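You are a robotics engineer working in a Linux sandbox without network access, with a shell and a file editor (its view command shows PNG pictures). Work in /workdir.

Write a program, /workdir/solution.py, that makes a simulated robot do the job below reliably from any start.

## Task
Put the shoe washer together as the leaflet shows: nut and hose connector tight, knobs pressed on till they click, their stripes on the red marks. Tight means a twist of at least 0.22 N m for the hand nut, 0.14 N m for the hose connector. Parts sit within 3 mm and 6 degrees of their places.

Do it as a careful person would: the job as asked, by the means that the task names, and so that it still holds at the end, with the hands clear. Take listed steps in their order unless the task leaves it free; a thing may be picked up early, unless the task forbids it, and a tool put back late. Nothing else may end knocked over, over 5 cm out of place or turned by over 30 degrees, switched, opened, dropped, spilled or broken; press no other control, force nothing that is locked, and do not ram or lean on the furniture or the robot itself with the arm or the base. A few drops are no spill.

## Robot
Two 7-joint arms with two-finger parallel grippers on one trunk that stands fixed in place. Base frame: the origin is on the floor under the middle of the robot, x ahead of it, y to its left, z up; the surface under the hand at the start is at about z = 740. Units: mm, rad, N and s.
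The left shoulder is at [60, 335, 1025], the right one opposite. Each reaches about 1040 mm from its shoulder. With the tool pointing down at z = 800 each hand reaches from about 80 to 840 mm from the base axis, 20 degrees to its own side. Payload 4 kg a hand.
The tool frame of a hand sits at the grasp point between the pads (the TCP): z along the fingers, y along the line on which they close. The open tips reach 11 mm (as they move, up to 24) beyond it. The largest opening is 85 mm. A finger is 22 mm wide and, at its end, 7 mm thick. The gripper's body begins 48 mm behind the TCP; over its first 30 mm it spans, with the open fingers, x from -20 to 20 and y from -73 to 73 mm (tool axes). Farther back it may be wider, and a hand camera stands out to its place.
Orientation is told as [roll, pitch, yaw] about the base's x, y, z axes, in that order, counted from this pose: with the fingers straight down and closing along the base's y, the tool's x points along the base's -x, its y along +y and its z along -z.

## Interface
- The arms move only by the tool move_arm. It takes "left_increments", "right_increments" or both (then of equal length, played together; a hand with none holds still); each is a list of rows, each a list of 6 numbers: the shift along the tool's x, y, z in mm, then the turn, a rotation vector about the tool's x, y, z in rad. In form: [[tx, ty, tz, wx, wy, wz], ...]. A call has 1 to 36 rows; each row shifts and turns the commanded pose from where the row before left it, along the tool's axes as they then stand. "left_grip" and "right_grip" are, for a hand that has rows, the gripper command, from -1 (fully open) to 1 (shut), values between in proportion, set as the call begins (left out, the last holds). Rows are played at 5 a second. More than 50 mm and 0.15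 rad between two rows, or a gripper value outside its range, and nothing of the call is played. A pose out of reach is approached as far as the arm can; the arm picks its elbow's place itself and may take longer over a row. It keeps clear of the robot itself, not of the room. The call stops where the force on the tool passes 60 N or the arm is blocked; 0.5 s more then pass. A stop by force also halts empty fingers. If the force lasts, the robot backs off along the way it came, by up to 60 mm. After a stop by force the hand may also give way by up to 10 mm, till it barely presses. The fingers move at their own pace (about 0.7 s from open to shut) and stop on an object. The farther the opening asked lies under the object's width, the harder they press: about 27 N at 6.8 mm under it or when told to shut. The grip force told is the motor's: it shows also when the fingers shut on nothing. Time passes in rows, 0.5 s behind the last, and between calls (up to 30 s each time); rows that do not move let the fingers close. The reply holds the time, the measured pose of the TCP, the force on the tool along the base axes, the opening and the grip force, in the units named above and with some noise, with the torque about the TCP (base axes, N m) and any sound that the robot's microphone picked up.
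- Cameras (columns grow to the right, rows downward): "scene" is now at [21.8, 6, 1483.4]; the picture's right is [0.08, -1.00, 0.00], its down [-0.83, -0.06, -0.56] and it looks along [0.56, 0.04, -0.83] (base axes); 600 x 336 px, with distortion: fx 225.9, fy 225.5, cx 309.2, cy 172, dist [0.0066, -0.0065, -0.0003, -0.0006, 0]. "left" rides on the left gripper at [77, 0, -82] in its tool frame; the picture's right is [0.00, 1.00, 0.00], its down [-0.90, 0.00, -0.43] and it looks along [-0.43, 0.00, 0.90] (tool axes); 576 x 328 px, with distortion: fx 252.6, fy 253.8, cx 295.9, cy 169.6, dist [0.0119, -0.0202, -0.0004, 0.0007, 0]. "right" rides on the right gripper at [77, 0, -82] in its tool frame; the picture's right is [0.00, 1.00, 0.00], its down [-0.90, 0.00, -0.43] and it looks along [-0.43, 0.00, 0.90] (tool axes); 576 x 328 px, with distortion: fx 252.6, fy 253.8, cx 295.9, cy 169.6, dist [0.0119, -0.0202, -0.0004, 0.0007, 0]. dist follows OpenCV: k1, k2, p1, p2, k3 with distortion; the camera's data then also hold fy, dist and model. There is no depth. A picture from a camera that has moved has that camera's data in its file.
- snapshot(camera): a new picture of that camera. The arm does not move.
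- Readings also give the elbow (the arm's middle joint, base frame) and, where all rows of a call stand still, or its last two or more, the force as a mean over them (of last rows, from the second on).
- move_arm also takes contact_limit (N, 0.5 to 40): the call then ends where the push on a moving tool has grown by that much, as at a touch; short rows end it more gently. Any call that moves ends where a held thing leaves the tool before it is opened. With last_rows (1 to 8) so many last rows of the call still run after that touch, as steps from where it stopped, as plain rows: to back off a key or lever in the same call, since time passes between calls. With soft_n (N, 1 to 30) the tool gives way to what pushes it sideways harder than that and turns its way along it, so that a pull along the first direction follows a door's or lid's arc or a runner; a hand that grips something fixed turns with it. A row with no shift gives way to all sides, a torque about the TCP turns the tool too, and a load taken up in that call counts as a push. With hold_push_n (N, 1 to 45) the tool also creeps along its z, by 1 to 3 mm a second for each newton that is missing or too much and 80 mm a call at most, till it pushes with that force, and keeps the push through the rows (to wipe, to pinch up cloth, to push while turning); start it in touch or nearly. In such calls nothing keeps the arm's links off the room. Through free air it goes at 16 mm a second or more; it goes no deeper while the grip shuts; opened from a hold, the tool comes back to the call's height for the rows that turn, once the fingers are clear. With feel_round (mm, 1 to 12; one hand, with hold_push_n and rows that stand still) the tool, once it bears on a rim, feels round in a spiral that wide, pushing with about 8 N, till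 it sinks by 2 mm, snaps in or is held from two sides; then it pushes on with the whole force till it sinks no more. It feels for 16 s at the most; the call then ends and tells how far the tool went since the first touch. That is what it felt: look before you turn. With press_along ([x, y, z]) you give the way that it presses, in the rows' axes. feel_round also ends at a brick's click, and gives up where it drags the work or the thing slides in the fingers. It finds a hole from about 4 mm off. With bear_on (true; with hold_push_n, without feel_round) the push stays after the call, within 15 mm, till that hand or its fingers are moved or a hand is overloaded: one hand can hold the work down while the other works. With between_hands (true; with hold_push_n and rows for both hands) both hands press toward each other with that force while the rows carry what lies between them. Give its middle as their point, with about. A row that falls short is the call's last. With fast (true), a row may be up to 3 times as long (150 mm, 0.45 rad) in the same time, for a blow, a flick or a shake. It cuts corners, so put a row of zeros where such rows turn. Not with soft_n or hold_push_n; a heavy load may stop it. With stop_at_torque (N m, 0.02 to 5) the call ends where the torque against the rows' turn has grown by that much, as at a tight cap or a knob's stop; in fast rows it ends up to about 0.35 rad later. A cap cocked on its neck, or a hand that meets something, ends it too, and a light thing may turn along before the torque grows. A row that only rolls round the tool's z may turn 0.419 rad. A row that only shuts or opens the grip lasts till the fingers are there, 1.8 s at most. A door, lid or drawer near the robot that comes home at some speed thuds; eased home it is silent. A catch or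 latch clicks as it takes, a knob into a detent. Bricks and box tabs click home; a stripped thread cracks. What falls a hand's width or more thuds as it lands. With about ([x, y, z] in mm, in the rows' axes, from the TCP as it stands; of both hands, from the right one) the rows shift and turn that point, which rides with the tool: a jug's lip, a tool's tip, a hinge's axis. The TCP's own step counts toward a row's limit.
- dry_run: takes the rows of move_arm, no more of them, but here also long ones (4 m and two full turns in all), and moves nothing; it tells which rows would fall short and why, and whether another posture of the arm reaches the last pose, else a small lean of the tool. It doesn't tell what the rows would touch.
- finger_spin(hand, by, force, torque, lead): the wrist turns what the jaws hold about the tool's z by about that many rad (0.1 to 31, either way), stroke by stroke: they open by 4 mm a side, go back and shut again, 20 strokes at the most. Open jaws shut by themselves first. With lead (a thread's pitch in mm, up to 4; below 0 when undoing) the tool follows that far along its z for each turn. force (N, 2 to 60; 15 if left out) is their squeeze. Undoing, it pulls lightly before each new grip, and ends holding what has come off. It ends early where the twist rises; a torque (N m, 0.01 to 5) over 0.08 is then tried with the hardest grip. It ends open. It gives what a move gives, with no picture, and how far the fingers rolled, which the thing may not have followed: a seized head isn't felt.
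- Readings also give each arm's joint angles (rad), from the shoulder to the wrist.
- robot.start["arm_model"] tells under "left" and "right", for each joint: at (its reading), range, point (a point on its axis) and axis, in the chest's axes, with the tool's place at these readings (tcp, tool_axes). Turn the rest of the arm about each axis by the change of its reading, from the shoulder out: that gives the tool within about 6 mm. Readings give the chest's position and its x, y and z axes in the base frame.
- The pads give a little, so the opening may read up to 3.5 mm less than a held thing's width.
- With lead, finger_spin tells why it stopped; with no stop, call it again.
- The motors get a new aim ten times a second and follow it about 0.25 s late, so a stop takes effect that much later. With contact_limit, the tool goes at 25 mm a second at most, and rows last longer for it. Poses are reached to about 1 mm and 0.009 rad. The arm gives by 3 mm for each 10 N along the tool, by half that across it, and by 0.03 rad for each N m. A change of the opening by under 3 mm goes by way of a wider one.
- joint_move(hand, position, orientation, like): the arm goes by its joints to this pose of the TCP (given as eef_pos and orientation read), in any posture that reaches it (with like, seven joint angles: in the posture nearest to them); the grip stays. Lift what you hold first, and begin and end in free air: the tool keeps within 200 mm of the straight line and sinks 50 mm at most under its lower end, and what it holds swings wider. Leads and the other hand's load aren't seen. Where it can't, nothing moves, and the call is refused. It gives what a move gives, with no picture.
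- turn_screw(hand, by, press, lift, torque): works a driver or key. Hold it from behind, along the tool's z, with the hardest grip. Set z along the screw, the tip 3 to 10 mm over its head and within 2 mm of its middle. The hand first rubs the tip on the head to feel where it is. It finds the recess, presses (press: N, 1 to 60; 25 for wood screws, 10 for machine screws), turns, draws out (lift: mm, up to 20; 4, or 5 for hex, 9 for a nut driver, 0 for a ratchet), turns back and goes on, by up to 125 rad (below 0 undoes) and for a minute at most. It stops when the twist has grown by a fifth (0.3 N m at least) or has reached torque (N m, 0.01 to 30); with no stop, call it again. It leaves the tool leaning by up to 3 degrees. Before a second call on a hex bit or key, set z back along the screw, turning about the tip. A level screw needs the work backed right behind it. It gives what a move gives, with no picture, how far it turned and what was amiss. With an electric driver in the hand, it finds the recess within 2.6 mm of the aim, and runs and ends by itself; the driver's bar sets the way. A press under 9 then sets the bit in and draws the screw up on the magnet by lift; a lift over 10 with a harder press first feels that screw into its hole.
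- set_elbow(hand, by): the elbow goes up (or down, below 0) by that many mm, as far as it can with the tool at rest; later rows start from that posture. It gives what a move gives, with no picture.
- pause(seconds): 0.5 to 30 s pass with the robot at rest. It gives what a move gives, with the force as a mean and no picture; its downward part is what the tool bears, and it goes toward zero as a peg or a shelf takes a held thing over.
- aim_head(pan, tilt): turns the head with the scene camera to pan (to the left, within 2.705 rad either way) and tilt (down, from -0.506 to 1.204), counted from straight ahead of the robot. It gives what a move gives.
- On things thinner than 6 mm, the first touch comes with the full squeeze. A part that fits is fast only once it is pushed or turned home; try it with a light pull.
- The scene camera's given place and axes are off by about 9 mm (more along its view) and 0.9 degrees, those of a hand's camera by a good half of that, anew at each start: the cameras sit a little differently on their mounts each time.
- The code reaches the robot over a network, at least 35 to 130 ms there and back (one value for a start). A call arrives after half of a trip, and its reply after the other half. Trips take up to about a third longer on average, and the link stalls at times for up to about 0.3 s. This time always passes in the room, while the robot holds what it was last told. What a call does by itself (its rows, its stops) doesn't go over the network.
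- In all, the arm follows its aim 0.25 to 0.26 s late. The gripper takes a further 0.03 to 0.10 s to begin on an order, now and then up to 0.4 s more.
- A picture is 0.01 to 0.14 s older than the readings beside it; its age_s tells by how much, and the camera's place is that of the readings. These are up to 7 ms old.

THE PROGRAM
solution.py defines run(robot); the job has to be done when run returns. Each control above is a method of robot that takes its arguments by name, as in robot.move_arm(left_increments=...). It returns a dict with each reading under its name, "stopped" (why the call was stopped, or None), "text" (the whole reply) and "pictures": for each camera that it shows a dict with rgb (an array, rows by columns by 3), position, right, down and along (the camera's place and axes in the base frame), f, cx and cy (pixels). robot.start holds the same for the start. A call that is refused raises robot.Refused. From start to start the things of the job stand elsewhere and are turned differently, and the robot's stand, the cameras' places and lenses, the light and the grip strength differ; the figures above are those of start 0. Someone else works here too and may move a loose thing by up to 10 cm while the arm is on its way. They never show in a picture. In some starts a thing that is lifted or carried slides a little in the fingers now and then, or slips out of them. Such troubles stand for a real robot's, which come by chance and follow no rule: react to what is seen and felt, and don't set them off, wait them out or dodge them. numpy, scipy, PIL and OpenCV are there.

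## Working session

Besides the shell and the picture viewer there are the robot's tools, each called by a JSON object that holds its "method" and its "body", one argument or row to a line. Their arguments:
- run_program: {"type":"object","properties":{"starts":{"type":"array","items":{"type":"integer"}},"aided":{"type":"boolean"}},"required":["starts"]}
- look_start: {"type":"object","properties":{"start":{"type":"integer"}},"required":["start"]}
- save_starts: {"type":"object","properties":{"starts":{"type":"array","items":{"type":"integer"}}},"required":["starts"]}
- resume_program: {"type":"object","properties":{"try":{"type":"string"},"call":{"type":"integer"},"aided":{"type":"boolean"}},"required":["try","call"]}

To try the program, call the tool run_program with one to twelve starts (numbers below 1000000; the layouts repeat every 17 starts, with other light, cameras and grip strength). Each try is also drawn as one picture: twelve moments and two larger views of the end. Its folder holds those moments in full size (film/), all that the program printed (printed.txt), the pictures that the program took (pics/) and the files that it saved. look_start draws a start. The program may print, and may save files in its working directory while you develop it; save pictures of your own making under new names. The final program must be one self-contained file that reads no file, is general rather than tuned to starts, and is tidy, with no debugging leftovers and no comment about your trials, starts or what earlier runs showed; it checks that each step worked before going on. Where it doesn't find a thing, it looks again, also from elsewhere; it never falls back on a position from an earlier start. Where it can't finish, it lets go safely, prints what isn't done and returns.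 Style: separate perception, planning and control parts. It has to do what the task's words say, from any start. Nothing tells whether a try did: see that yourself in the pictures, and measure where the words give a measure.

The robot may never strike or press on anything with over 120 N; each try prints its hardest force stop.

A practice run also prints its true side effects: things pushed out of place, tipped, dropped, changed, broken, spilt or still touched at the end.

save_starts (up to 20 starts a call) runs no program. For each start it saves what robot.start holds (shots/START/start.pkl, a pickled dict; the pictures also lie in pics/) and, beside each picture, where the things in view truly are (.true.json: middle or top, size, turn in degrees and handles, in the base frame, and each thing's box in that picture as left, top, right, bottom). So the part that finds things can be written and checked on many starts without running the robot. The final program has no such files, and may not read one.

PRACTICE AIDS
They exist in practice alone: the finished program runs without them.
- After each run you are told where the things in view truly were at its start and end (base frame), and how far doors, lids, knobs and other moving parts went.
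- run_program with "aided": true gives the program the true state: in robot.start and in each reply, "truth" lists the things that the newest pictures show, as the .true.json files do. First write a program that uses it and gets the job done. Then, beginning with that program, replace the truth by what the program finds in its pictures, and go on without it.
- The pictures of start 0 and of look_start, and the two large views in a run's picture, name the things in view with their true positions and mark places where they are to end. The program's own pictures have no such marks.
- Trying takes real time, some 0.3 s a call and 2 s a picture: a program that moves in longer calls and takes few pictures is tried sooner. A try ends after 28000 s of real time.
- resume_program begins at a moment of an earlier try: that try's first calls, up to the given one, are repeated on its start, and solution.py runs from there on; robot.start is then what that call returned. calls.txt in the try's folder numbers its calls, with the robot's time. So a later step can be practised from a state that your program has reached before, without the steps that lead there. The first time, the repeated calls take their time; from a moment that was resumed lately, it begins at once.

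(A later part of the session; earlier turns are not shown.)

```bash
cd /workdir; cat src/60_grasps.py
```

```text
# ======================================================================================
# Planning: grasps and placings
# ======================================================================================

HOVER = 90.0            # the hand takes its last look from this far above a grasp
ABOVE_MOUTH = 16.0      # a part is brought this far above where it goes in
RELEASE = 9.0           # the fingers open by this much to let go
MOST_DROP = 65.0        # the farthest that a part may slide down the spindle by itself
STANDING, LYING, INVERTED = 0.0, np.pi / 2, np.pi       # tilts at which a part can be rested on the table
PARKED_HAND = (block("finger", (-130, 130), (-130, 130), (-30, 500)),)


def hold(pads, spin, tilt, width, bite, cost=0.0):
    """A grip with a point between the pads, `bite` short of their tips: the tool's pose, the width and a cost."""
    return shift(*pads) @ downward(spin, tilt) @ shift(z=bite - finger_tip(width)), width, cost


def end_holds(kind):
    """Grips from above on a part's hub, body or tab, which leave it free to be put in."""
    bite = 8.0 if kind.is_long else 6.0
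    tilts = deg([14, 27, 37, 46, 55, *((66,) if kind.is_long else ())])
    for number, tilt in itertools.product(range(kind.facets), (0, *tilts, *-tilts)):
        spin, width = 2 * np.pi * number / kind.facets, kind.widths[number % len(kind.widths)]
        pads = np.array([*kind.grip_at, kind.tip_floor + bite * np.cos(tilt) + PAD_HALF * abs(np.sin(tilt))])
        across_corners = len(kind.widths) > 1 and abs(wrap(spin, np.pi / 2)) > 0.1
        # A tab that lies on the table can't be gripped as deep as its middle.
        for short in (0, 3, 6, 8.5) if kind.is_long and abs(tilt) > 0.75 else (0,):
            yield hold(pads + apply(turn(z=spin), (short * np.sign(tilt), 0, 0)), spin, tilt, width, bite,
                       short / 12 + across_corners)


def side_holds(kind):
    """Grips across a long part, to lay it elsewhere: from its two edges, its back and its front."""
    back = kind.solids[1].outer.outline[:, 1].max()
    sides = ((2 * back, 3), (40, 12 - back), (2 * back, 3), (22, back - 6))     # width, and how deep the tips go
    for number, tilt, height in itertools.product(range(4), deg([72, 90, 108]), (55, 85, 115)):
        width, depth = sides[number]
        pads = apply(turn(z=number * np.pi / 2), (8 * np.sin(tilt) + PAD_HALF * abs(np.cos(tilt)) - depth, 0, height))
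        yield hold(pads, number * np.pi / 2, tilt, width, 8, abs(height - 85) / 100)
        yield hold(pads, number * np.pi / 2 + np.pi, -tilt, width, 8, abs(height - 85) / 100)


def tumbled_holds(kind):
    """Grips on a small part that has fallen over: from below, from its side, and across its ends."""
    middle = shift(z=kind.height / 2)
    for tool, width, cost in end_holds(kind):
        yield kind.tipped(np.pi) @ tool, width, cost
    for number, tilt in itertools.product(range(kind.facets), deg([-105, -90, -75, 75, 90, 105])):
        yield hold((0, 0, np.mean(kind.solids[0].z)), 2 * np.pi * number / kind.facets, tilt,
                   kind.widths[number % len(kind.widths)], 6, 0.5)
    for spin, tilt in itertools.product((0, np.pi), np.arange(24) * np.pi / 12):
        tool, width, cost = hold((0, 0, 0), spin, tilt, kind.height, 6, 0.5)
        yield middle @ turn(x=np.pi / 2) @ tool, width, cost


@lru_cache
def holds_on(kind):
    """All grips on a part, as tables of the tool's poses in its frame, of widths and of costs."""
    more = side_holds(kind) if kind.is_long else tumbled_holds(kind) if kind.tumbles else ()
    return [np.array(column) for column in zip(*end_holds(kind), *more)]


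def lifted(tools, lifts):
    """Tool poses raised by each of the lifts, as steeply as what is between the fingers lets them."""
    closing = tools[..., :3, 1]
    poses = np.repeat(tools[..., None, :, :], len(lifts), axis=-3)
    poses[..., :3, 3] += unit(UP - closing * closing[..., 2:])[..., None, :] * np.array(lifts, float)[:, None]
    return poses


def slant(tools):
    """Angle between the fingers and straight down."""
    return np.arccos(np.clip(-tools[..., 2, 2], -1, 1))


def pick_costs(arm, bodies, tools, width):
    """The cost of gripping at each tool pose (inf where it can't be done), and the opening to come with."""
    costs, openings = np.full(len(tools), np.inf), np.zeros(len(tools))
    ways = lifted(tools, (0, 12, 25, 42, 64, HOVER))
    strain = arm.strain(ways).max(1)
    able = np.flatnonzero((strain < 0.9) & (slant(tools) < deg(60)))
    able = able[Room(arm, [], width).heights(tools[able]) > 1] if len(able) else able
    for spare, penalty in ((22, 0.0), (11, 0.35)) if len(able) else ():
        room = Room(arm, bodies, width + spare).clearance(ways[able]).min(1)
        cost = np.where(room > 1.5, penalty + ramp(room, 20, 0) + 1.5 * ramp(room, 5, 1.5), np.inf)
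        better = cost < costs[able]
        costs[able[better]], openings[able[better]] = cost[better], width + spare
    return costs + strain + 1.2 * slant(tools) + 2 * abs(tools[:, 2, 1]), openings


def place_costs(arm, bodies, seat, tools, width, slack=0.0):
    """The cost of bringing a part home with each tool pose, and how far above it the hand must let go.

    With a `slack` of 1 the bounds are a little wider, as befits a part that is in the hand already.
    """
    costs, drops = np.full(len(tools), np.inf), np.zeros(len(tools))
    top = max(seat.entry + ABOVE_MOUTH, 50)
    lifts = np.linspace(top, 0, int(top / (9 if seat.way == "slide" else 25)) + 2)
    ways = lifted(tools, lifts)
    if seat.way == "screw":     # the hand needs room for its strokes
        ways = np.concatenate([ways, turned(tools[:, None], -0.45), turned(tools[:, None], 0.45)], axis=1)
    strain = arm.strain(ways).max(1)
    most_slant = deg((60 if seat.way == "rest" else 52) + 4 * slack)
    able = np.flatnonzero((strain < 0.9 + 0.15 * slack) & (slant(tools) < most_slant))
    if len(able):
        room = np.minimum.accumulate(Room(arm, bodies, width + RELEASE).clearance(ways[able]), axis=1)
        if seat.way == "slide":
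            last = np.maximum(np.sum(room > 4, axis=1) - 1, 0)
            room, drops[able] = room[np.arange(len(able)), last], lifts[last]
        else:
            room = room[:, -1]
        most_drop = np.clip(SPINDLE_TOP - 20 - seat.pose[2, 3], 0, MOST_DROP + 5 * slack)
        fits = (room > 1 - slack) & (drops[able] <= most_drop)
        tightness = 2 * ramp(room, ROOMY, 1) if seat.way == "rest" else 0.5 * ramp(room, 12, 1)
        costs[able] = np.where(fits, tightness + drops[able] / 70, np.inf)
    return costs + strain + 1.2 * slant(tools), drops


def tabulate(costs_of, tools, widths):
    """Applies a cost function to a table of tool poses, once for each pose that differs and a width at a time."""
    widths, results = np.broadcast_to(widths, tools.shape[:-2]), np.zeros((2, *tools.shape[:-2]))
    for width in np.unique(widths):
        chosen = tools[widths == width]
        keys = np.rint(100 * chosen).astype(int).reshape(-1, 16)
        _, firsts, copies = np.unique(keys, return_index=True, return_inverse=True, axis=0)
        results[:, widths == width] = np.array(costs_of(chosen[firsts], width))[:, copies.ravel()]
    return results


@dataclass
class Plan:
    """How an arm is to pick a part up so that it can put it in a seat."""
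    cost: float
    arm: Arm
    part: Part
    seat: Seat
    tool: np.ndarray
    width: float
    opening: float

    @property
    def hover(self):
        return lifted(self.tool, [HOVER])[0]


@dataclass
class Placing:
    """How the part in a hand is to go into a seat."""
    cost: float
    seat: Seat
    goal: np.ndarray    # the part's pose in the washer's frame
    drop: float


class Planner:
    """Chooses among arms, grasps and seats for the scene as it is known now."""

    def __init__(self, scene, arms):
        self.scene, self.arms = scene, arms
        self.refused = []   # plans that turned out not to work

    def obstacles(self, arm, *without):
        parked = [Body(PARKED_HAND, frame(other.rest[:3, 3])) for other in self.arms if other is not arm]
        return [*self.scene.bodies(*without), *parked]

    def is_refused(self, arm, tools):
        """Which tool poses are like those of an arm's plans that didn't work."""
        unlike = [norm((tools - plan.tool)[..., :3, 3]) / 40 + norm(norm((tools - plan.tool)[..., :3, :3])) / 0.55
                  for plan in self.refused if plan.arm is arm]
        return np.any(np.less(unlike, 1), axis=0)

    def plans(self, parts, seats, arms=None, near=None):
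        """All workable plans, the cheapest first; `near` is a tool pose to stay close to."""
        found = []
        for arm, part in itertools.product(arms or self.arms, parts):
            holds, widths, costs = holds_on(part.kind)
            bodies, tools = self.obstacles(arm, part), part.pose @ holds
            picks, openings = tabulate(partial(pick_costs, arm, bodies), tools, widths)
            costs = costs + picks + 0.8 * ramp(-arm.sign * part.middle[1], 0, 300)
            if near is not None:
                costs += 0.6 * norm(norm(tools[:, :3, :3] - near[:3, :3])) + norm((tools - near)[:, :3, 3]) / 60
            able = np.flatnonzero(np.isfinite(costs) & ~self.is_refused(arm, tools))
            for seat in seats if len(able) else ():
                homes = self.scene.washer @ seat.goals @ holds[able, None]
                places = tabulate(partial(place_costs, arm, bodies, seat), homes, widths[able, None])[0].min(1)
                found += [Plan(costs[at] + place, arm, part, seat, tools[at], widths[at], openings[at])
                          for at, place in zip(able, places) if np.isfinite(place)]
        return sorted(found, key=lambda plan: plan.cost)

    def direct_plans(self, seats):
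        """Plans for the next part of a step, shared out so that awkward parts get the easy seats."""
        # A small part that has fallen over is stood up first, since it is measured best that way.
        parts = [part for part in self.scene.parts(seats[0].kind) if not part.kind.tumbles or lean(part.pose) < 0.5]
        plans = self.plans(parts, seats)
        costs = np.full((len(parts), len(seats)), 30.0)
        for plan in plans[::-1]:
            costs[parts.index(plan.part), seats.index(plan.seat)] = plan.cost
        pairs = {(parts[row], seats[column]) for row, column in zip(*linear_sum_assignment(costs))}
        return sorted(plans, key=lambda plan: (plan.part, plan.seat) not in pairs)

    def relay_plans(self, seats):
        """Plans to put a part elsewhere on the table, for when no grasp takes it from where it is to a seat.

        It is stood up if that is easy.  Else it is first brought to where it has more room, or laid on its side.
        """
        parts, plans = self.scene.parts(seats[0].kind), []
        for tilt, least, onward in ((STANDING, 0, lambda part: self.plans([part], seats)),
                                    (LYING, 0.2, partial(self._ways_to_tip, STANDING)),
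                                    (INVERTED, 2.5, partial(self._ways_to_tip, LYING))):
            limit = plans[0].cost - 0.5 if plans else np.inf
            if limit > 3.5:
                plans = self._relays([part for part in parts if lean(part.pose) >= least], tilt, onward, limit) + plans
        return plans

    def _ways_to_tip(self, tilt, part):
        return self.plans([part], self._rests(part, tilt, [np.r_[part.middle[:2], TABLE_HEIGHT]]))

    def _relays(self, parts, tilt, plans_from, limit):
        """Plans to rest a part at a tilt where the next step costs less than a limit, the cheapest in all first."""
        found = [plan for part, arm in itertools.product(parts, self.arms)
                 for plan in self.plans([part], self.resting_places(arm, part, tilt), [arm])]
        onward = {}
        for plan in sorted(found, key=lambda plan: plan.cost):
            if plan.seat not in onward and len(onward) < 40 and np.less(list(onward.values()), limit).sum() < 12:
                with self.scene.without(plan.part):
                    plans = plans_from(Part(plan.part.kind, self.scene.washer @ plan.seat.pose))
                onward[plan.seat] = plans[0].cost if plans else np.inf
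        found = [plan for plan in found if onward.get(plan.seat, np.inf) < limit]
        return sorted(found, key=lambda plan: plan.cost + onward[plan.seat])

    def placings(self, arm, load, width, seats, near):
        """The ways to put a held part in one of the seats, the cheapest first."""
        found = []
        for seat in seats:
            tools = self.scene.washer @ seat.goals @ inverse(load.pose)
            costs, drops = place_costs(arm, self.obstacles(arm), seat, tools, width, 1)
            costs += 0.1 * abs(arm.roll(tools) - arm.roll(near))
            found += [Placing(cost, seat, goal, drop) for cost, goal, drop in zip(costs, seat.goals, drops)
                      if np.isfinite(cost)]
        return sorted(found, key=lambda placing: placing.cost)

    def resting_places(self, arm, part, tilt):
        """Free places on the table, as seats, where an arm may rest a part at a tilt; the handiest first."""
        spots = apply(self.scene.table.pose, list(itertools.product(range(-255, 200, 30), range(-495, 496, 30), [0])))
        column = spots[:, None] + np.array([15, 60, 120, 180])[:, None] * UP
        room = np.min([body.distance(column) for body in self.scene.bodies(part)], axis=(0, 2)) - part.kind.patch
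        handy = arm.shoulder[:2] + (470, -30 * arm.sign)
        cramped = np.where(room < 25, np.inf, 2 * ramp(room, 130 if tilt else 90, 25))
        costs = norm(spots[:, :2] - handy) / 250 + cramped
        chosen = []
        for spot in spots[np.argsort(costs)[:np.isfinite(costs).sum()]]:
            if len(chosen) < 6 and all(norm(spot - other) > 75 for other in chosen):
                chosen.append(spot)
        if abs(part.above_table) < 5 and abs(lean(part.pose) - tilt) > 1:
            chosen.append(np.r_[part.middle[:2], TABLE_HEIGHT])
        with self.scene.without(part):
            return self._rests(part, tilt, chosen)

    def _rests(self, part, tilt, spots):
        """Seats at spots on the table for a part at a tilt, in each of the headings that leave room round it."""
        kind, along = part.kind, part.pose[:3, 2]
        level = unit(along * (1, 1, 0) + 1e-3 * part.pose[:3, 1])
        tipped = swing(along, np.sin(tilt) * level + np.cos(tilt) * UP) @ frame(rotation=part.pose[:3, :3])
        attitude = tipped @ shift(z=-kind.height / 2)
        attitude = raised(attitude, -Part(kind, attitude).bounds[0][2])
        seats, bodies = [], self.scene.bodies()
        for spot, angle in itertools.product(spots, np.arange(8) * np.pi / 4):
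            pose = frame(spot) @ turn(z=angle) @ attitude
            balls = apply(pose, kind.spheres[:, :3])
            if all(body.distance(balls).min() > 25 for body in bodies):
                pose = inverse(self.scene.washer) @ pose
                seats.append(Seat(kind, pose, "rest", pose[2, 3] + 40))
        return seats
```

```bash
cd /workdir; cat src/80_job.py
```

```text
# ======================================================================================
# Control: the job
# ======================================================================================

class Unfinished(Exception):
    """The job can't go on."""


class Job:
    SURVEY_FLOOR = 285.0    # nothing on the table is as high as this
    PERCH_FLOOR = 345.0     # from here a move by the joints can't sink to anything

    def __init__(self, robot):
        self.hands = [Hand(robot, side) for side in SIDES]
        self.first_views = [hand.view(robot.start["pictures"][hand.side]) for hand in self.hands]
        for view in self.first_views:
            view.camera.balance([view])
        self.scene = Scene(locate_washer(self.first_views))
        self.planner = Planner(self.scene, [hand.arm for hand in self.hands])
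        self.pending = None     # the site at which a part may have been left unchecked

    # ---- moving about

    def room(self, hand, opening=None, loaded=True):
        obstacles = self.planner.obstacles(hand.arm)
        return Room(hand.arm, obstacles, max(hand.opening, opening or 0), hand.load if loaded else None)

    def drive(self, hand, pose, opening=None, onward=()):
        """Takes a hand to a pose, if there is a way and the arm can also go `onward` from there."""
        hand.lift_elbow()
        for way in itertools.islice(self.room(hand, opening).routes(hand.aim, pose), 4):
            if hand.can_follow([*way, *onward]):
                with suppress(OutOfReach):
                    hand.follow(way, still=1, opening=opening)
                    hand.lift_elbow()
                    return True
                break
        note("no way", pose, side=hand.side, q=hand.joints)  #DEBUG
        return False

    def unwind(self, hand):
        """Brings an arm that has swung round its shoulder back to its usual posture, high above the table."""
        note("UNWIND", hand.pose, side=hand.side, q=hand.joints)  #DEBUG
        for perch in hand.arm.perches(hand.aim):
            lift = self.PERCH_FLOOR - self.room(hand).heights(perch)[0]
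            if self.drive(hand, raised(perch, lift)) and hand.take_posture():
                note("unwound", hand.pose, q=hand.joints)  #DEBUG
                return

    def travel(self, hand, pose, opening=None, onward=()):
        """Like `drive`, but with the other hand out of the way and the arm's posture looked after."""
        for other in self.hands:
            if other is not hand and pose is not hand.arm.rest:
                self.park(other)
        if hand.winding > 1.5:
            self.unwind(hand)
        arrived = self.drive(hand, pose, opening, onward)
        if hand.winding > 1.5 and (len(onward) or not arrived) or hand.joints[1] < 0.1 and not arrived:
            self.unwind(hand)
            arrived = self.drive(hand, pose, opening, onward)
        return arrived

    def park(self, hand):
        if gap(hand.aim, hand.arm.rest)[0] > 20 and not self.travel(hand, hand.arm.rest):
            raise Setback(f"the {hand.side} hand found no way to its rest")

    # ---- looking

    def look_at(self, target, distance, hands=None, **wishes):
        """A view of a point, by the first of the hands that can take one; None if none can."""
        def remoteness(hand):
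            return norm(hand.aim[:2, 3] - target[:2]) - 300 * np.sign(target[1]) * hand.arm.sign

        for hand in hands or sorted(self.hands, key=remoteness):
            for pose in viewpoints(self.room(hand, FULL_OPENING), target, distance, hand.aim, **wishes)[:9:2]:
                may_open = hand.load is None and hand.aim[2, 3] > TABLE_HEIGHT + 280
                if self.travel(hand, pose, FULL_OPENING if may_open else None):
                    view = hand.look()
                    keep(self, hand, "at")  #DEBUG
                    return view
        return None

    def look_round(self, target, distance, count=2, **wishes):
        """Views of a point from several directions."""
        views = []
        for _ in range(count):
            view = self.look_at(target, distance, earlier=[view.eye for view in views], **wishes)
            views += [view] if view else []
        return views

    def study_washer(self, hand):
        """Views of the tub from three sides, by which a camera is calibrated and the washer measured."""
        for _ in range(3):
            target = self.scene.washer[:3, 3] + 150 * UP
            views = [self.look_at(target, 290, [hand], roll=roll, wish=tilted(0.4, side), floor=self.SURVEY_FLOOR)
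                     for roll, side in ((1.7, 4.2), (0, 2.1), (-1.7, 0))]
            views = [view for view in views if view]
            fit = calibrate(views, locate_rails(views, self.scene.washer)) if len(views) > 1 else None
            note("calibrated", fit and fit.pose, share=fit and fit.share)  #DEBUG
            if fit and fit.share > 0.8:
                self.scene.washer = fit.pose
                return views
            hand.camera.mount = np.eye(4)
            wide = self.look_round(np.array([480, 0, TABLE_HEIGHT]), 520, hands=[hand], floor=self.SURVEY_FLOOR)
            self.scene.washer = locate_washer([*wide, *self.first_views])
        raise Unfinished("the washer wasn't found")

    def survey(self, hand, offset=(0, 0), roll=None):
        """Views of a hand's side of the table."""
        middle = self.scene.washer[:3, 3] + (*offset, 0)
        across = (215, 430, 640) if hand.side == "left" else (-50, -270, -480)
        spots = [(x, y) for number, y in enumerate(across) for x in (230, 30, -160)[::(-1) ** number]]
        views = [self.look_at(middle + (x, y, 0), 450, [hand], roll=roll, floor=self.SURVEY_FLOOR) for x, y in spots]
        return [view for view in views if view]

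    def get_bearings(self):
        for hand in self.hands:
            hand.ease_wrist()
            self.park(hand)
        tub_views, views = [], []
        for hand in self.hands:
            tub_views += self.study_washer(hand)
            own = self.survey(hand)
            hand.camera.balance(own)
            views += own
        self.scene.orient(views, tub_views)
        self.scene.seek_missing(views)
        self.scene.plain = [part for part in self.scene.loose if self.scene.stands_free(part)]
        self.search(views=views)

    def search_rounds(self, place):
        """Batches of views: round a place, into and behind the washer, then twice over the whole table."""
        middle = self.scene.washer[:3, 3]
        if place is not None:
            yield self.look_round(np.r_[place[:2], TABLE_HEIGHT + 40], 400, 3)
        yield [*self.look_round(middle + 60 * UP, 400),
               *(view for y in (-110, 130) for view in self.look_round(middle + (330, y, 0), 420, 1))]
        for offset, roll in (((50, 40), 1.6), ((-40, -50), -1.6)):
            for hand in self.hands:
                yield self.survey(hand, offset, roll)

    def search(self, place=None, views=()):
        """Looks for the missing parts, from more and more places."""
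        rounds, views = self.search_rounds(place), [*views]
        while self.scene.missing():
            note("SEARCH", None, missing=[kind.name for kind in self.scene.missing()], place=place)  #DEBUG
            fresh = next(rounds, None)
            if fresh is None:
                return
            views += fresh
            self.scene.forget_gone(fresh)
            self.scene.seek_missing(views)

    def inspect(self, part):
        """Takes a close look at a part, from all round if it has tumbled, and seeks it if it isn't there."""
        place, views = part.middle, self.look_round(part.middle, 290 if part.kind.is_long else 240)
        if views:
            self.scene.reassess(part, views)
        if part in self.scene.loose and part.kind.tumbles and not part.is_upright:
            aslant = [self.look_at(part.middle, 240, wish=tilted(0.7, side)) for side in deg([60, 180, 300])]
            views = [*filter(None, aslant), *views]
            self.scene.reassess(part, views)
        if part not in self.scene.loose:
            self.scene.seek_missing(views)
            self.search(place, views)

    # ---- picking up

    def choose(self, seats):
        """The plans for the next part of a step."""
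        kind = seats[0].kind
        for _ in range(2):
            if len(self.scene.parts(kind)) < len(seats):
                self.search()
            for _ in range(2 * len(seats)):
                unsure = [part for part in self.scene.parts(kind) if not part.views and part not in self.scene.plain]
                if unsure:
                    self.inspect(unsure[0])
            if self.scene.parts(kind):
                break
        else:
            raise Unfinished(f"no {kind.name} was found")
        plans = self.planner.direct_plans(seats) or self.planner.relay_plans(seats)
        if not plans:
            self.planner.refused.clear()
            for part in self.scene.parts(kind):
                self.inspect(part)
            raise Setback(f"no {kind.name} can be gripped")
        return plans

    def approach(self, plans):
        """Takes a hand over the first of the plans that its arm really reaches."""
        untried = (plan for plan in plans if not self.planner.is_refused(plan.arm, plan.tool))
        for plan in itertools.islice(untried, 8):
            hand = next(hand for hand in self.hands if hand.arm is plan.arm)
            self.planner.refused.append(plan)
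            if self.travel(hand, plan.hover, plan.opening, [plan.tool]):
                return hand, self.planner.refused.pop()
        raise Setback("no way leads to the part")

    def pick_up(self, seats):
        """Grips a part for one of the seats; gives the hand and the seat."""
        hand, plan = self.approach(self.choose(seats))
        part = plan.part
        for _ in range(3):
            note("plan " + part.kind.name, plan.tool, side=hand.side, cost=plan.cost, slant=np.degrees(slant(plan.tool)), opening=plan.opening, seat=plan.seat.pose[:3, 3], way=plan.seat.way)  #DEBUG
            view, seen_from = hand.look(), hand.pose
            keep(self, hand, "hover")  #DEBUG
            if not self.scene.confirm(part, view):
                if part.views:      # it has had a close look already, so it may just show badly from this side
                    self.planner.refused.append(plan)
                self.inspect(part)
                raise Setback(f"the {part.kind.name} wasn't where it had been")
            for gone in self.scene.forget_gone([view], but=part):
                self.search(gone.middle, [view])
            hand, plan = self.approach(self.planner.plans([part], [plan.seat], [hand.arm], plan.tool))
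            if gap(seen_from, hand.pose)[0] < 40 and not self.scene.missing():
                break
        self.planner.refused.append(plan)   # till the part is in its seat, so that a grasp that fails isn't repeated
        self.grasp(hand, plan)
        return hand, plan.seat

    def grasp(self, hand, plan):
        part = plan.part
        hand.settle(lifted(plan.tool, [30])[0], within=0.8)
        blocked = hand.go(plan.tool, 12, still=1, contact_limit=5) and gap(hand.pose, plan.tool)[0] > 3
        if not blocked:
            error = step_between(plan.tool, hand.pose) * (1, 0, 1, 0, 1, 0)
            hand.grip(0)
        note("grip", None, blocked=blocked, opening=hand.opening, width=plan.width, F=hand.force, M=hand.torque, off=step_between(plan.tool, hand.pose) * (1, 1, 1, 57, 57, 57))  #DEBUG
        if blocked or abs(hand.opening - plan.width) > 4.5:
            hand.grip(plan.opening)
            hand.go(plan.hover, 20)
            self.inspect(part)
            raise Setback(f"the fingers missed the {part.kind.name}")
        hand.load = Part(part.kind, inverse(plan.tool @ nudge(error)) @ part.pose)
        self.scene.loose.remove(part)

    # ---- putting in

    def carry(self, hand, seats, margin):
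        """Brings the held part over one of the seats, measures both, and gives the way in."""
        for _ in range(3):
            placings = self.planner.placings(hand.arm, hand.load, hand.opening, seats, hand.aim)
            for placing in placings[:12:1 + len(placings) // 8]:
                site = Site(hand, self.scene.washer, placing)
                if self.travel(hand, site.tool(placing.seat.entry + ABOVE_MOUTH), onward=[site.tool(placing.drop)]):
                    break
            else:
                return None
            view, held = hand.look(), Part(hand.load.kind, hand.pose @ hand.load.pose)
            keep(self, hand, "held")  #DEBUG
            seen = fit_held(view, held, hand.pose, self.scene.bodies(), margin)
            note("held " + held.kind.name, None, slip=step_between(np.eye(4), inverse(hand.pose) @ seen @ inverse(hand.load.pose)) * (1, 1, 1, 57, 57, 57), slant=np.degrees(slant(hand.pose)), drop=placing.drop, w=hand.opening, q=hand.joints)  #DEBUG
            hand.load.pose = inverse(hand.pose) @ seen
            if placing.seat.way != "rest":
                self.scene.track_washer(view, [Part(held.kind, seen)])
            site = Site(hand, self.scene.washer, placing)
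            cost, site.drop = (result[0] for result in place_costs(
                hand.arm, self.planner.obstacles(hand.arm), placing.seat, site.tool(0)[None], hand.opening, 1))
            if np.isfinite(cost) and gap(held.pose, seen)[1] < 0.06:
                return site
        return None

    def put_in(self, hand, seats):
        """Puts the held part in one of the seats; False if it is still in the hand."""
        for margin in (0.35, 0.08):     # at first the grasp is trusted, then rather the picture
            site = self.carry(hand, seats, margin)
            if site is None:
                return False
            self.pending = None if site.seat.way in ("screw", "rest") else site
            if FITTINGS[site.seat.way](site):
                self.finish(hand, site)
                return True
            hand.go(site.tool(site.seat.entry + ABOVE_MOUTH), 12)
            self.pending = None
        return False

    def finish(self, hand, site):
        """Tightens a part that is on a thread, lets go of it, draws back and checks that it stayed."""
        seat = site.seat
        if seat.way == "rest":
            self.scene.loose.append(Part(seat.kind, site.home))
        elif seat.way != "screw" or screw_home(site, self.room(hand, hand.opening + RELEASE, loaded=False)):
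            self.pending = site
        else:
            self.scene.loose.append(Part(seat.kind, raised(site.home, seat.travel / 2)))
            raise Setback(f"the {seat.kind.name} didn't draw tight")
        hand.let_go()
        hand.rise(max(HOVER, seat.entry + 50 - site.height), still=1)
        if self.pending and not self.accept_pending():
            raise Setback(f"the {seat.kind.name} isn't in its place")

    def accept_pending(self):
        """Counts the pending site's seat as filled if its part is seen in it; a knob is first turned to its mark."""
        site = self.pending
        seat, hand = site.seat, site.hand
        self.scene.filled[seat] = inverse(self.scene.washer) @ turned(site.home, heading(site.offset))
        error = self.check_seat(seat, hand)
        for _ in range(3 if seat.way == "click" else 0):
            if in_place(error) and abs(error[5]) > deg(2):
                self.twist_knob(site, -error[5])
                error = self.check_seat(seat, hand)
        if not in_place(error):
            del self.scene.filled[seat]
        self.pending = None
        return in_place(error)

    def check_seat(self, seat, hand):
        """How far a part is off its seat; if one view says that it is off, more are taken."""
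        views, likeness = [hand.look()], 0.3 if seat.way == "rail" else 0.15
        keep(self, hand, "seated")  #DEBUG
        self.scene.track_washer(views[0])
        error = self.scene.seat_error(seat, views, likeness)
        if not in_place(error):
            top = apply(self.scene.washer @ self.scene.filled[seat], (0, 0, seat.kind.height))
            error = self.scene.seat_error(seat, [*views, *self.look_round(top, 260, hands=[hand])], likeness)
        return error

    def twist_knob(self, site, angle):
        """Turns a knob that is on its shaft."""
        hand = site.hand
        if not self.travel(hand, site.tool(40), site.width + 14):
            raise Setback("no way leads to the knob")
        hand.go(site.tool(0), 12, still=1, contact_limit=5)
        hand.grip(0)
        site.offset = site.offset @ turn(z=angle)
        hand.go(site.tool(0), still=2, touching=True)
        hand.let_go()
        hand.rise(HOVER, still=1)

    def put_down(self, hand):
        """Stands or lays the held part on the table; failing that, it is lowered over a free place and let go."""
        tool, held = hand.pose, Part(hand.load.kind, hand.pose @ hand.load.pose)
        places = partial(self.planner.resting_places, hand.arm, held)
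        if any(self.put_in(hand, places(tilt)) for tilt in (STANDING, LYING, INVERTED)):
            return
        for seat in places(STANDING)[::8]:
            over = shift(*(self.scene.washer @ seat.pose - held.pose)[:3, 3]) @ tool
            if self.travel(hand, raised(over, 40 - self.room(hand).heights(over)[0])):
                break
        hand.go(raised(hand.aim, -self.room(hand).heights(hand.aim)[0]), 12, contact_limit=3)
        hand.let_go()

    # ---- the whole

    def fill_one(self, seats):
        hand, seat = self.pick_up(seats)
        gripped, goal = hand.aim, inverse(self.scene.washer) @ hand.pose @ hand.load.pose
        if hand.rise(8, contact_limit=10):
            hand.go(gripped, touching=True)
            if seat.way == "screw" and norm((goal - seat.pose)[:2, 3]) < 4:
                self.finish(hand, Site(hand, self.scene.washer, Placing(0, seat, turned(seat.pose, heading(goal)), 0)))
                return
            hand.let_go()
            raise Setback(f"the {seat.kind.name} is held fast")
        hand.rise(62)
        if not self.put_in(hand, [seat]) and not (len(seats) > 1 and self.put_in(hand, seats)):
            raise Setback(f"the {seat.kind.name} didn't go in")
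        self.planner.refused.clear()

    def free(self, hand):
        """Lifts a hand clear of whatever it is at; unless it carries a part, it lets go first."""
        if hand.load is None and hand.width < hand.opening - 2:
            hand.let_go()
        if self.room(hand).clearance(hand.aim) < 10:
            hand.rise(60, contact_limit=12)

    def recover(self):
        """Frees the hands, lifts them clear and finds what has gone astray."""
        for hand in self.hands:
            if gap(hand.aim, hand.arm.rest)[0] > 20:
                self.free(hand)
                place = hand.pose[:3, 3]
                if hand.load is not None:
                    self.put_down(hand)
                if self.pending:
                    self.accept_pending()
                self.search(place)

    def fill(self, step):
        """Fills the seats of one of the leaflet's steps."""
        tries, upset = 14 + 4 * len(step), False
        tries = 7 + 3 * len(step)  #DEBUG
        while upset or self.scene.vacant(step):
            if tries == 0: note("SKIP STEP"); self.recover(); self.scene.filled.update({seat: seat.pose for seat in self.scene.vacant(step)}); SKIPPED.append(step); return  #DEBUG
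            if tries == 0:
                raise Unfinished(f"the {step[0].kind.name} couldn't be fitted")
            tries -= 1
            try:
                if upset:
                    self.recover()
                    upset = False
                else:
                    self.fill_one(self.scene.vacant(step))
            except Setback as setback:
                print(f"Trying again: {setback}.")
                upset = True

    def check_all(self):
        """Looks the washer over, and takes the parts that are no longer in place off the list."""
        views = self.look_round(apply(self.scene.washer, (60, 0, TUB_TOP)), 330, 3)
        for view in views:
            self.scene.track_washer(view)
        for seat in [seat for seat in self.scene.filled if seat.way != "slide"]:
            if self.scene.seat_error(seat, views) is None:
                del self.scene.filled[seat]

    def assemble(self):
        self.get_bearings()
        for _ in range(2):
            for step in self.scene.steps:
                self.fill(step)
            self.check_all()
            if SKIPPED: return  #DEBUG
            if not self.scene.vacant():
                break

    def withdraw(self):
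        """Ends with empty hands, clear of everything."""
        for hand in self.hands:
            for _ in range(3):
                try:
                    if hand.load is not None:
                        self.put_down(hand)
                    self.free(hand)
                    self.park(hand)
                    break
                except Setback as setback:
                    print(f"Withdrawing: {setback}.")


def in_place(error):
    return error is not None and norm(error[:2]) < 2.7 and abs(error[2]) < 4


def run(robot):
    job = Job(robot)
    try:
        job.assemble()
    except (Unfinished, Setback, robot.Refused) as reason:
        print(f"Stopping: {reason}.")
    job.withdraw()
    vacant = ", ".join(seat.kind.name for seat in job.scene.vacant())
    print("=" * 2000)  #DEBUG
    print(f"Not fitted: {vacant}." if vacant else "The shoe washer is together.")
```

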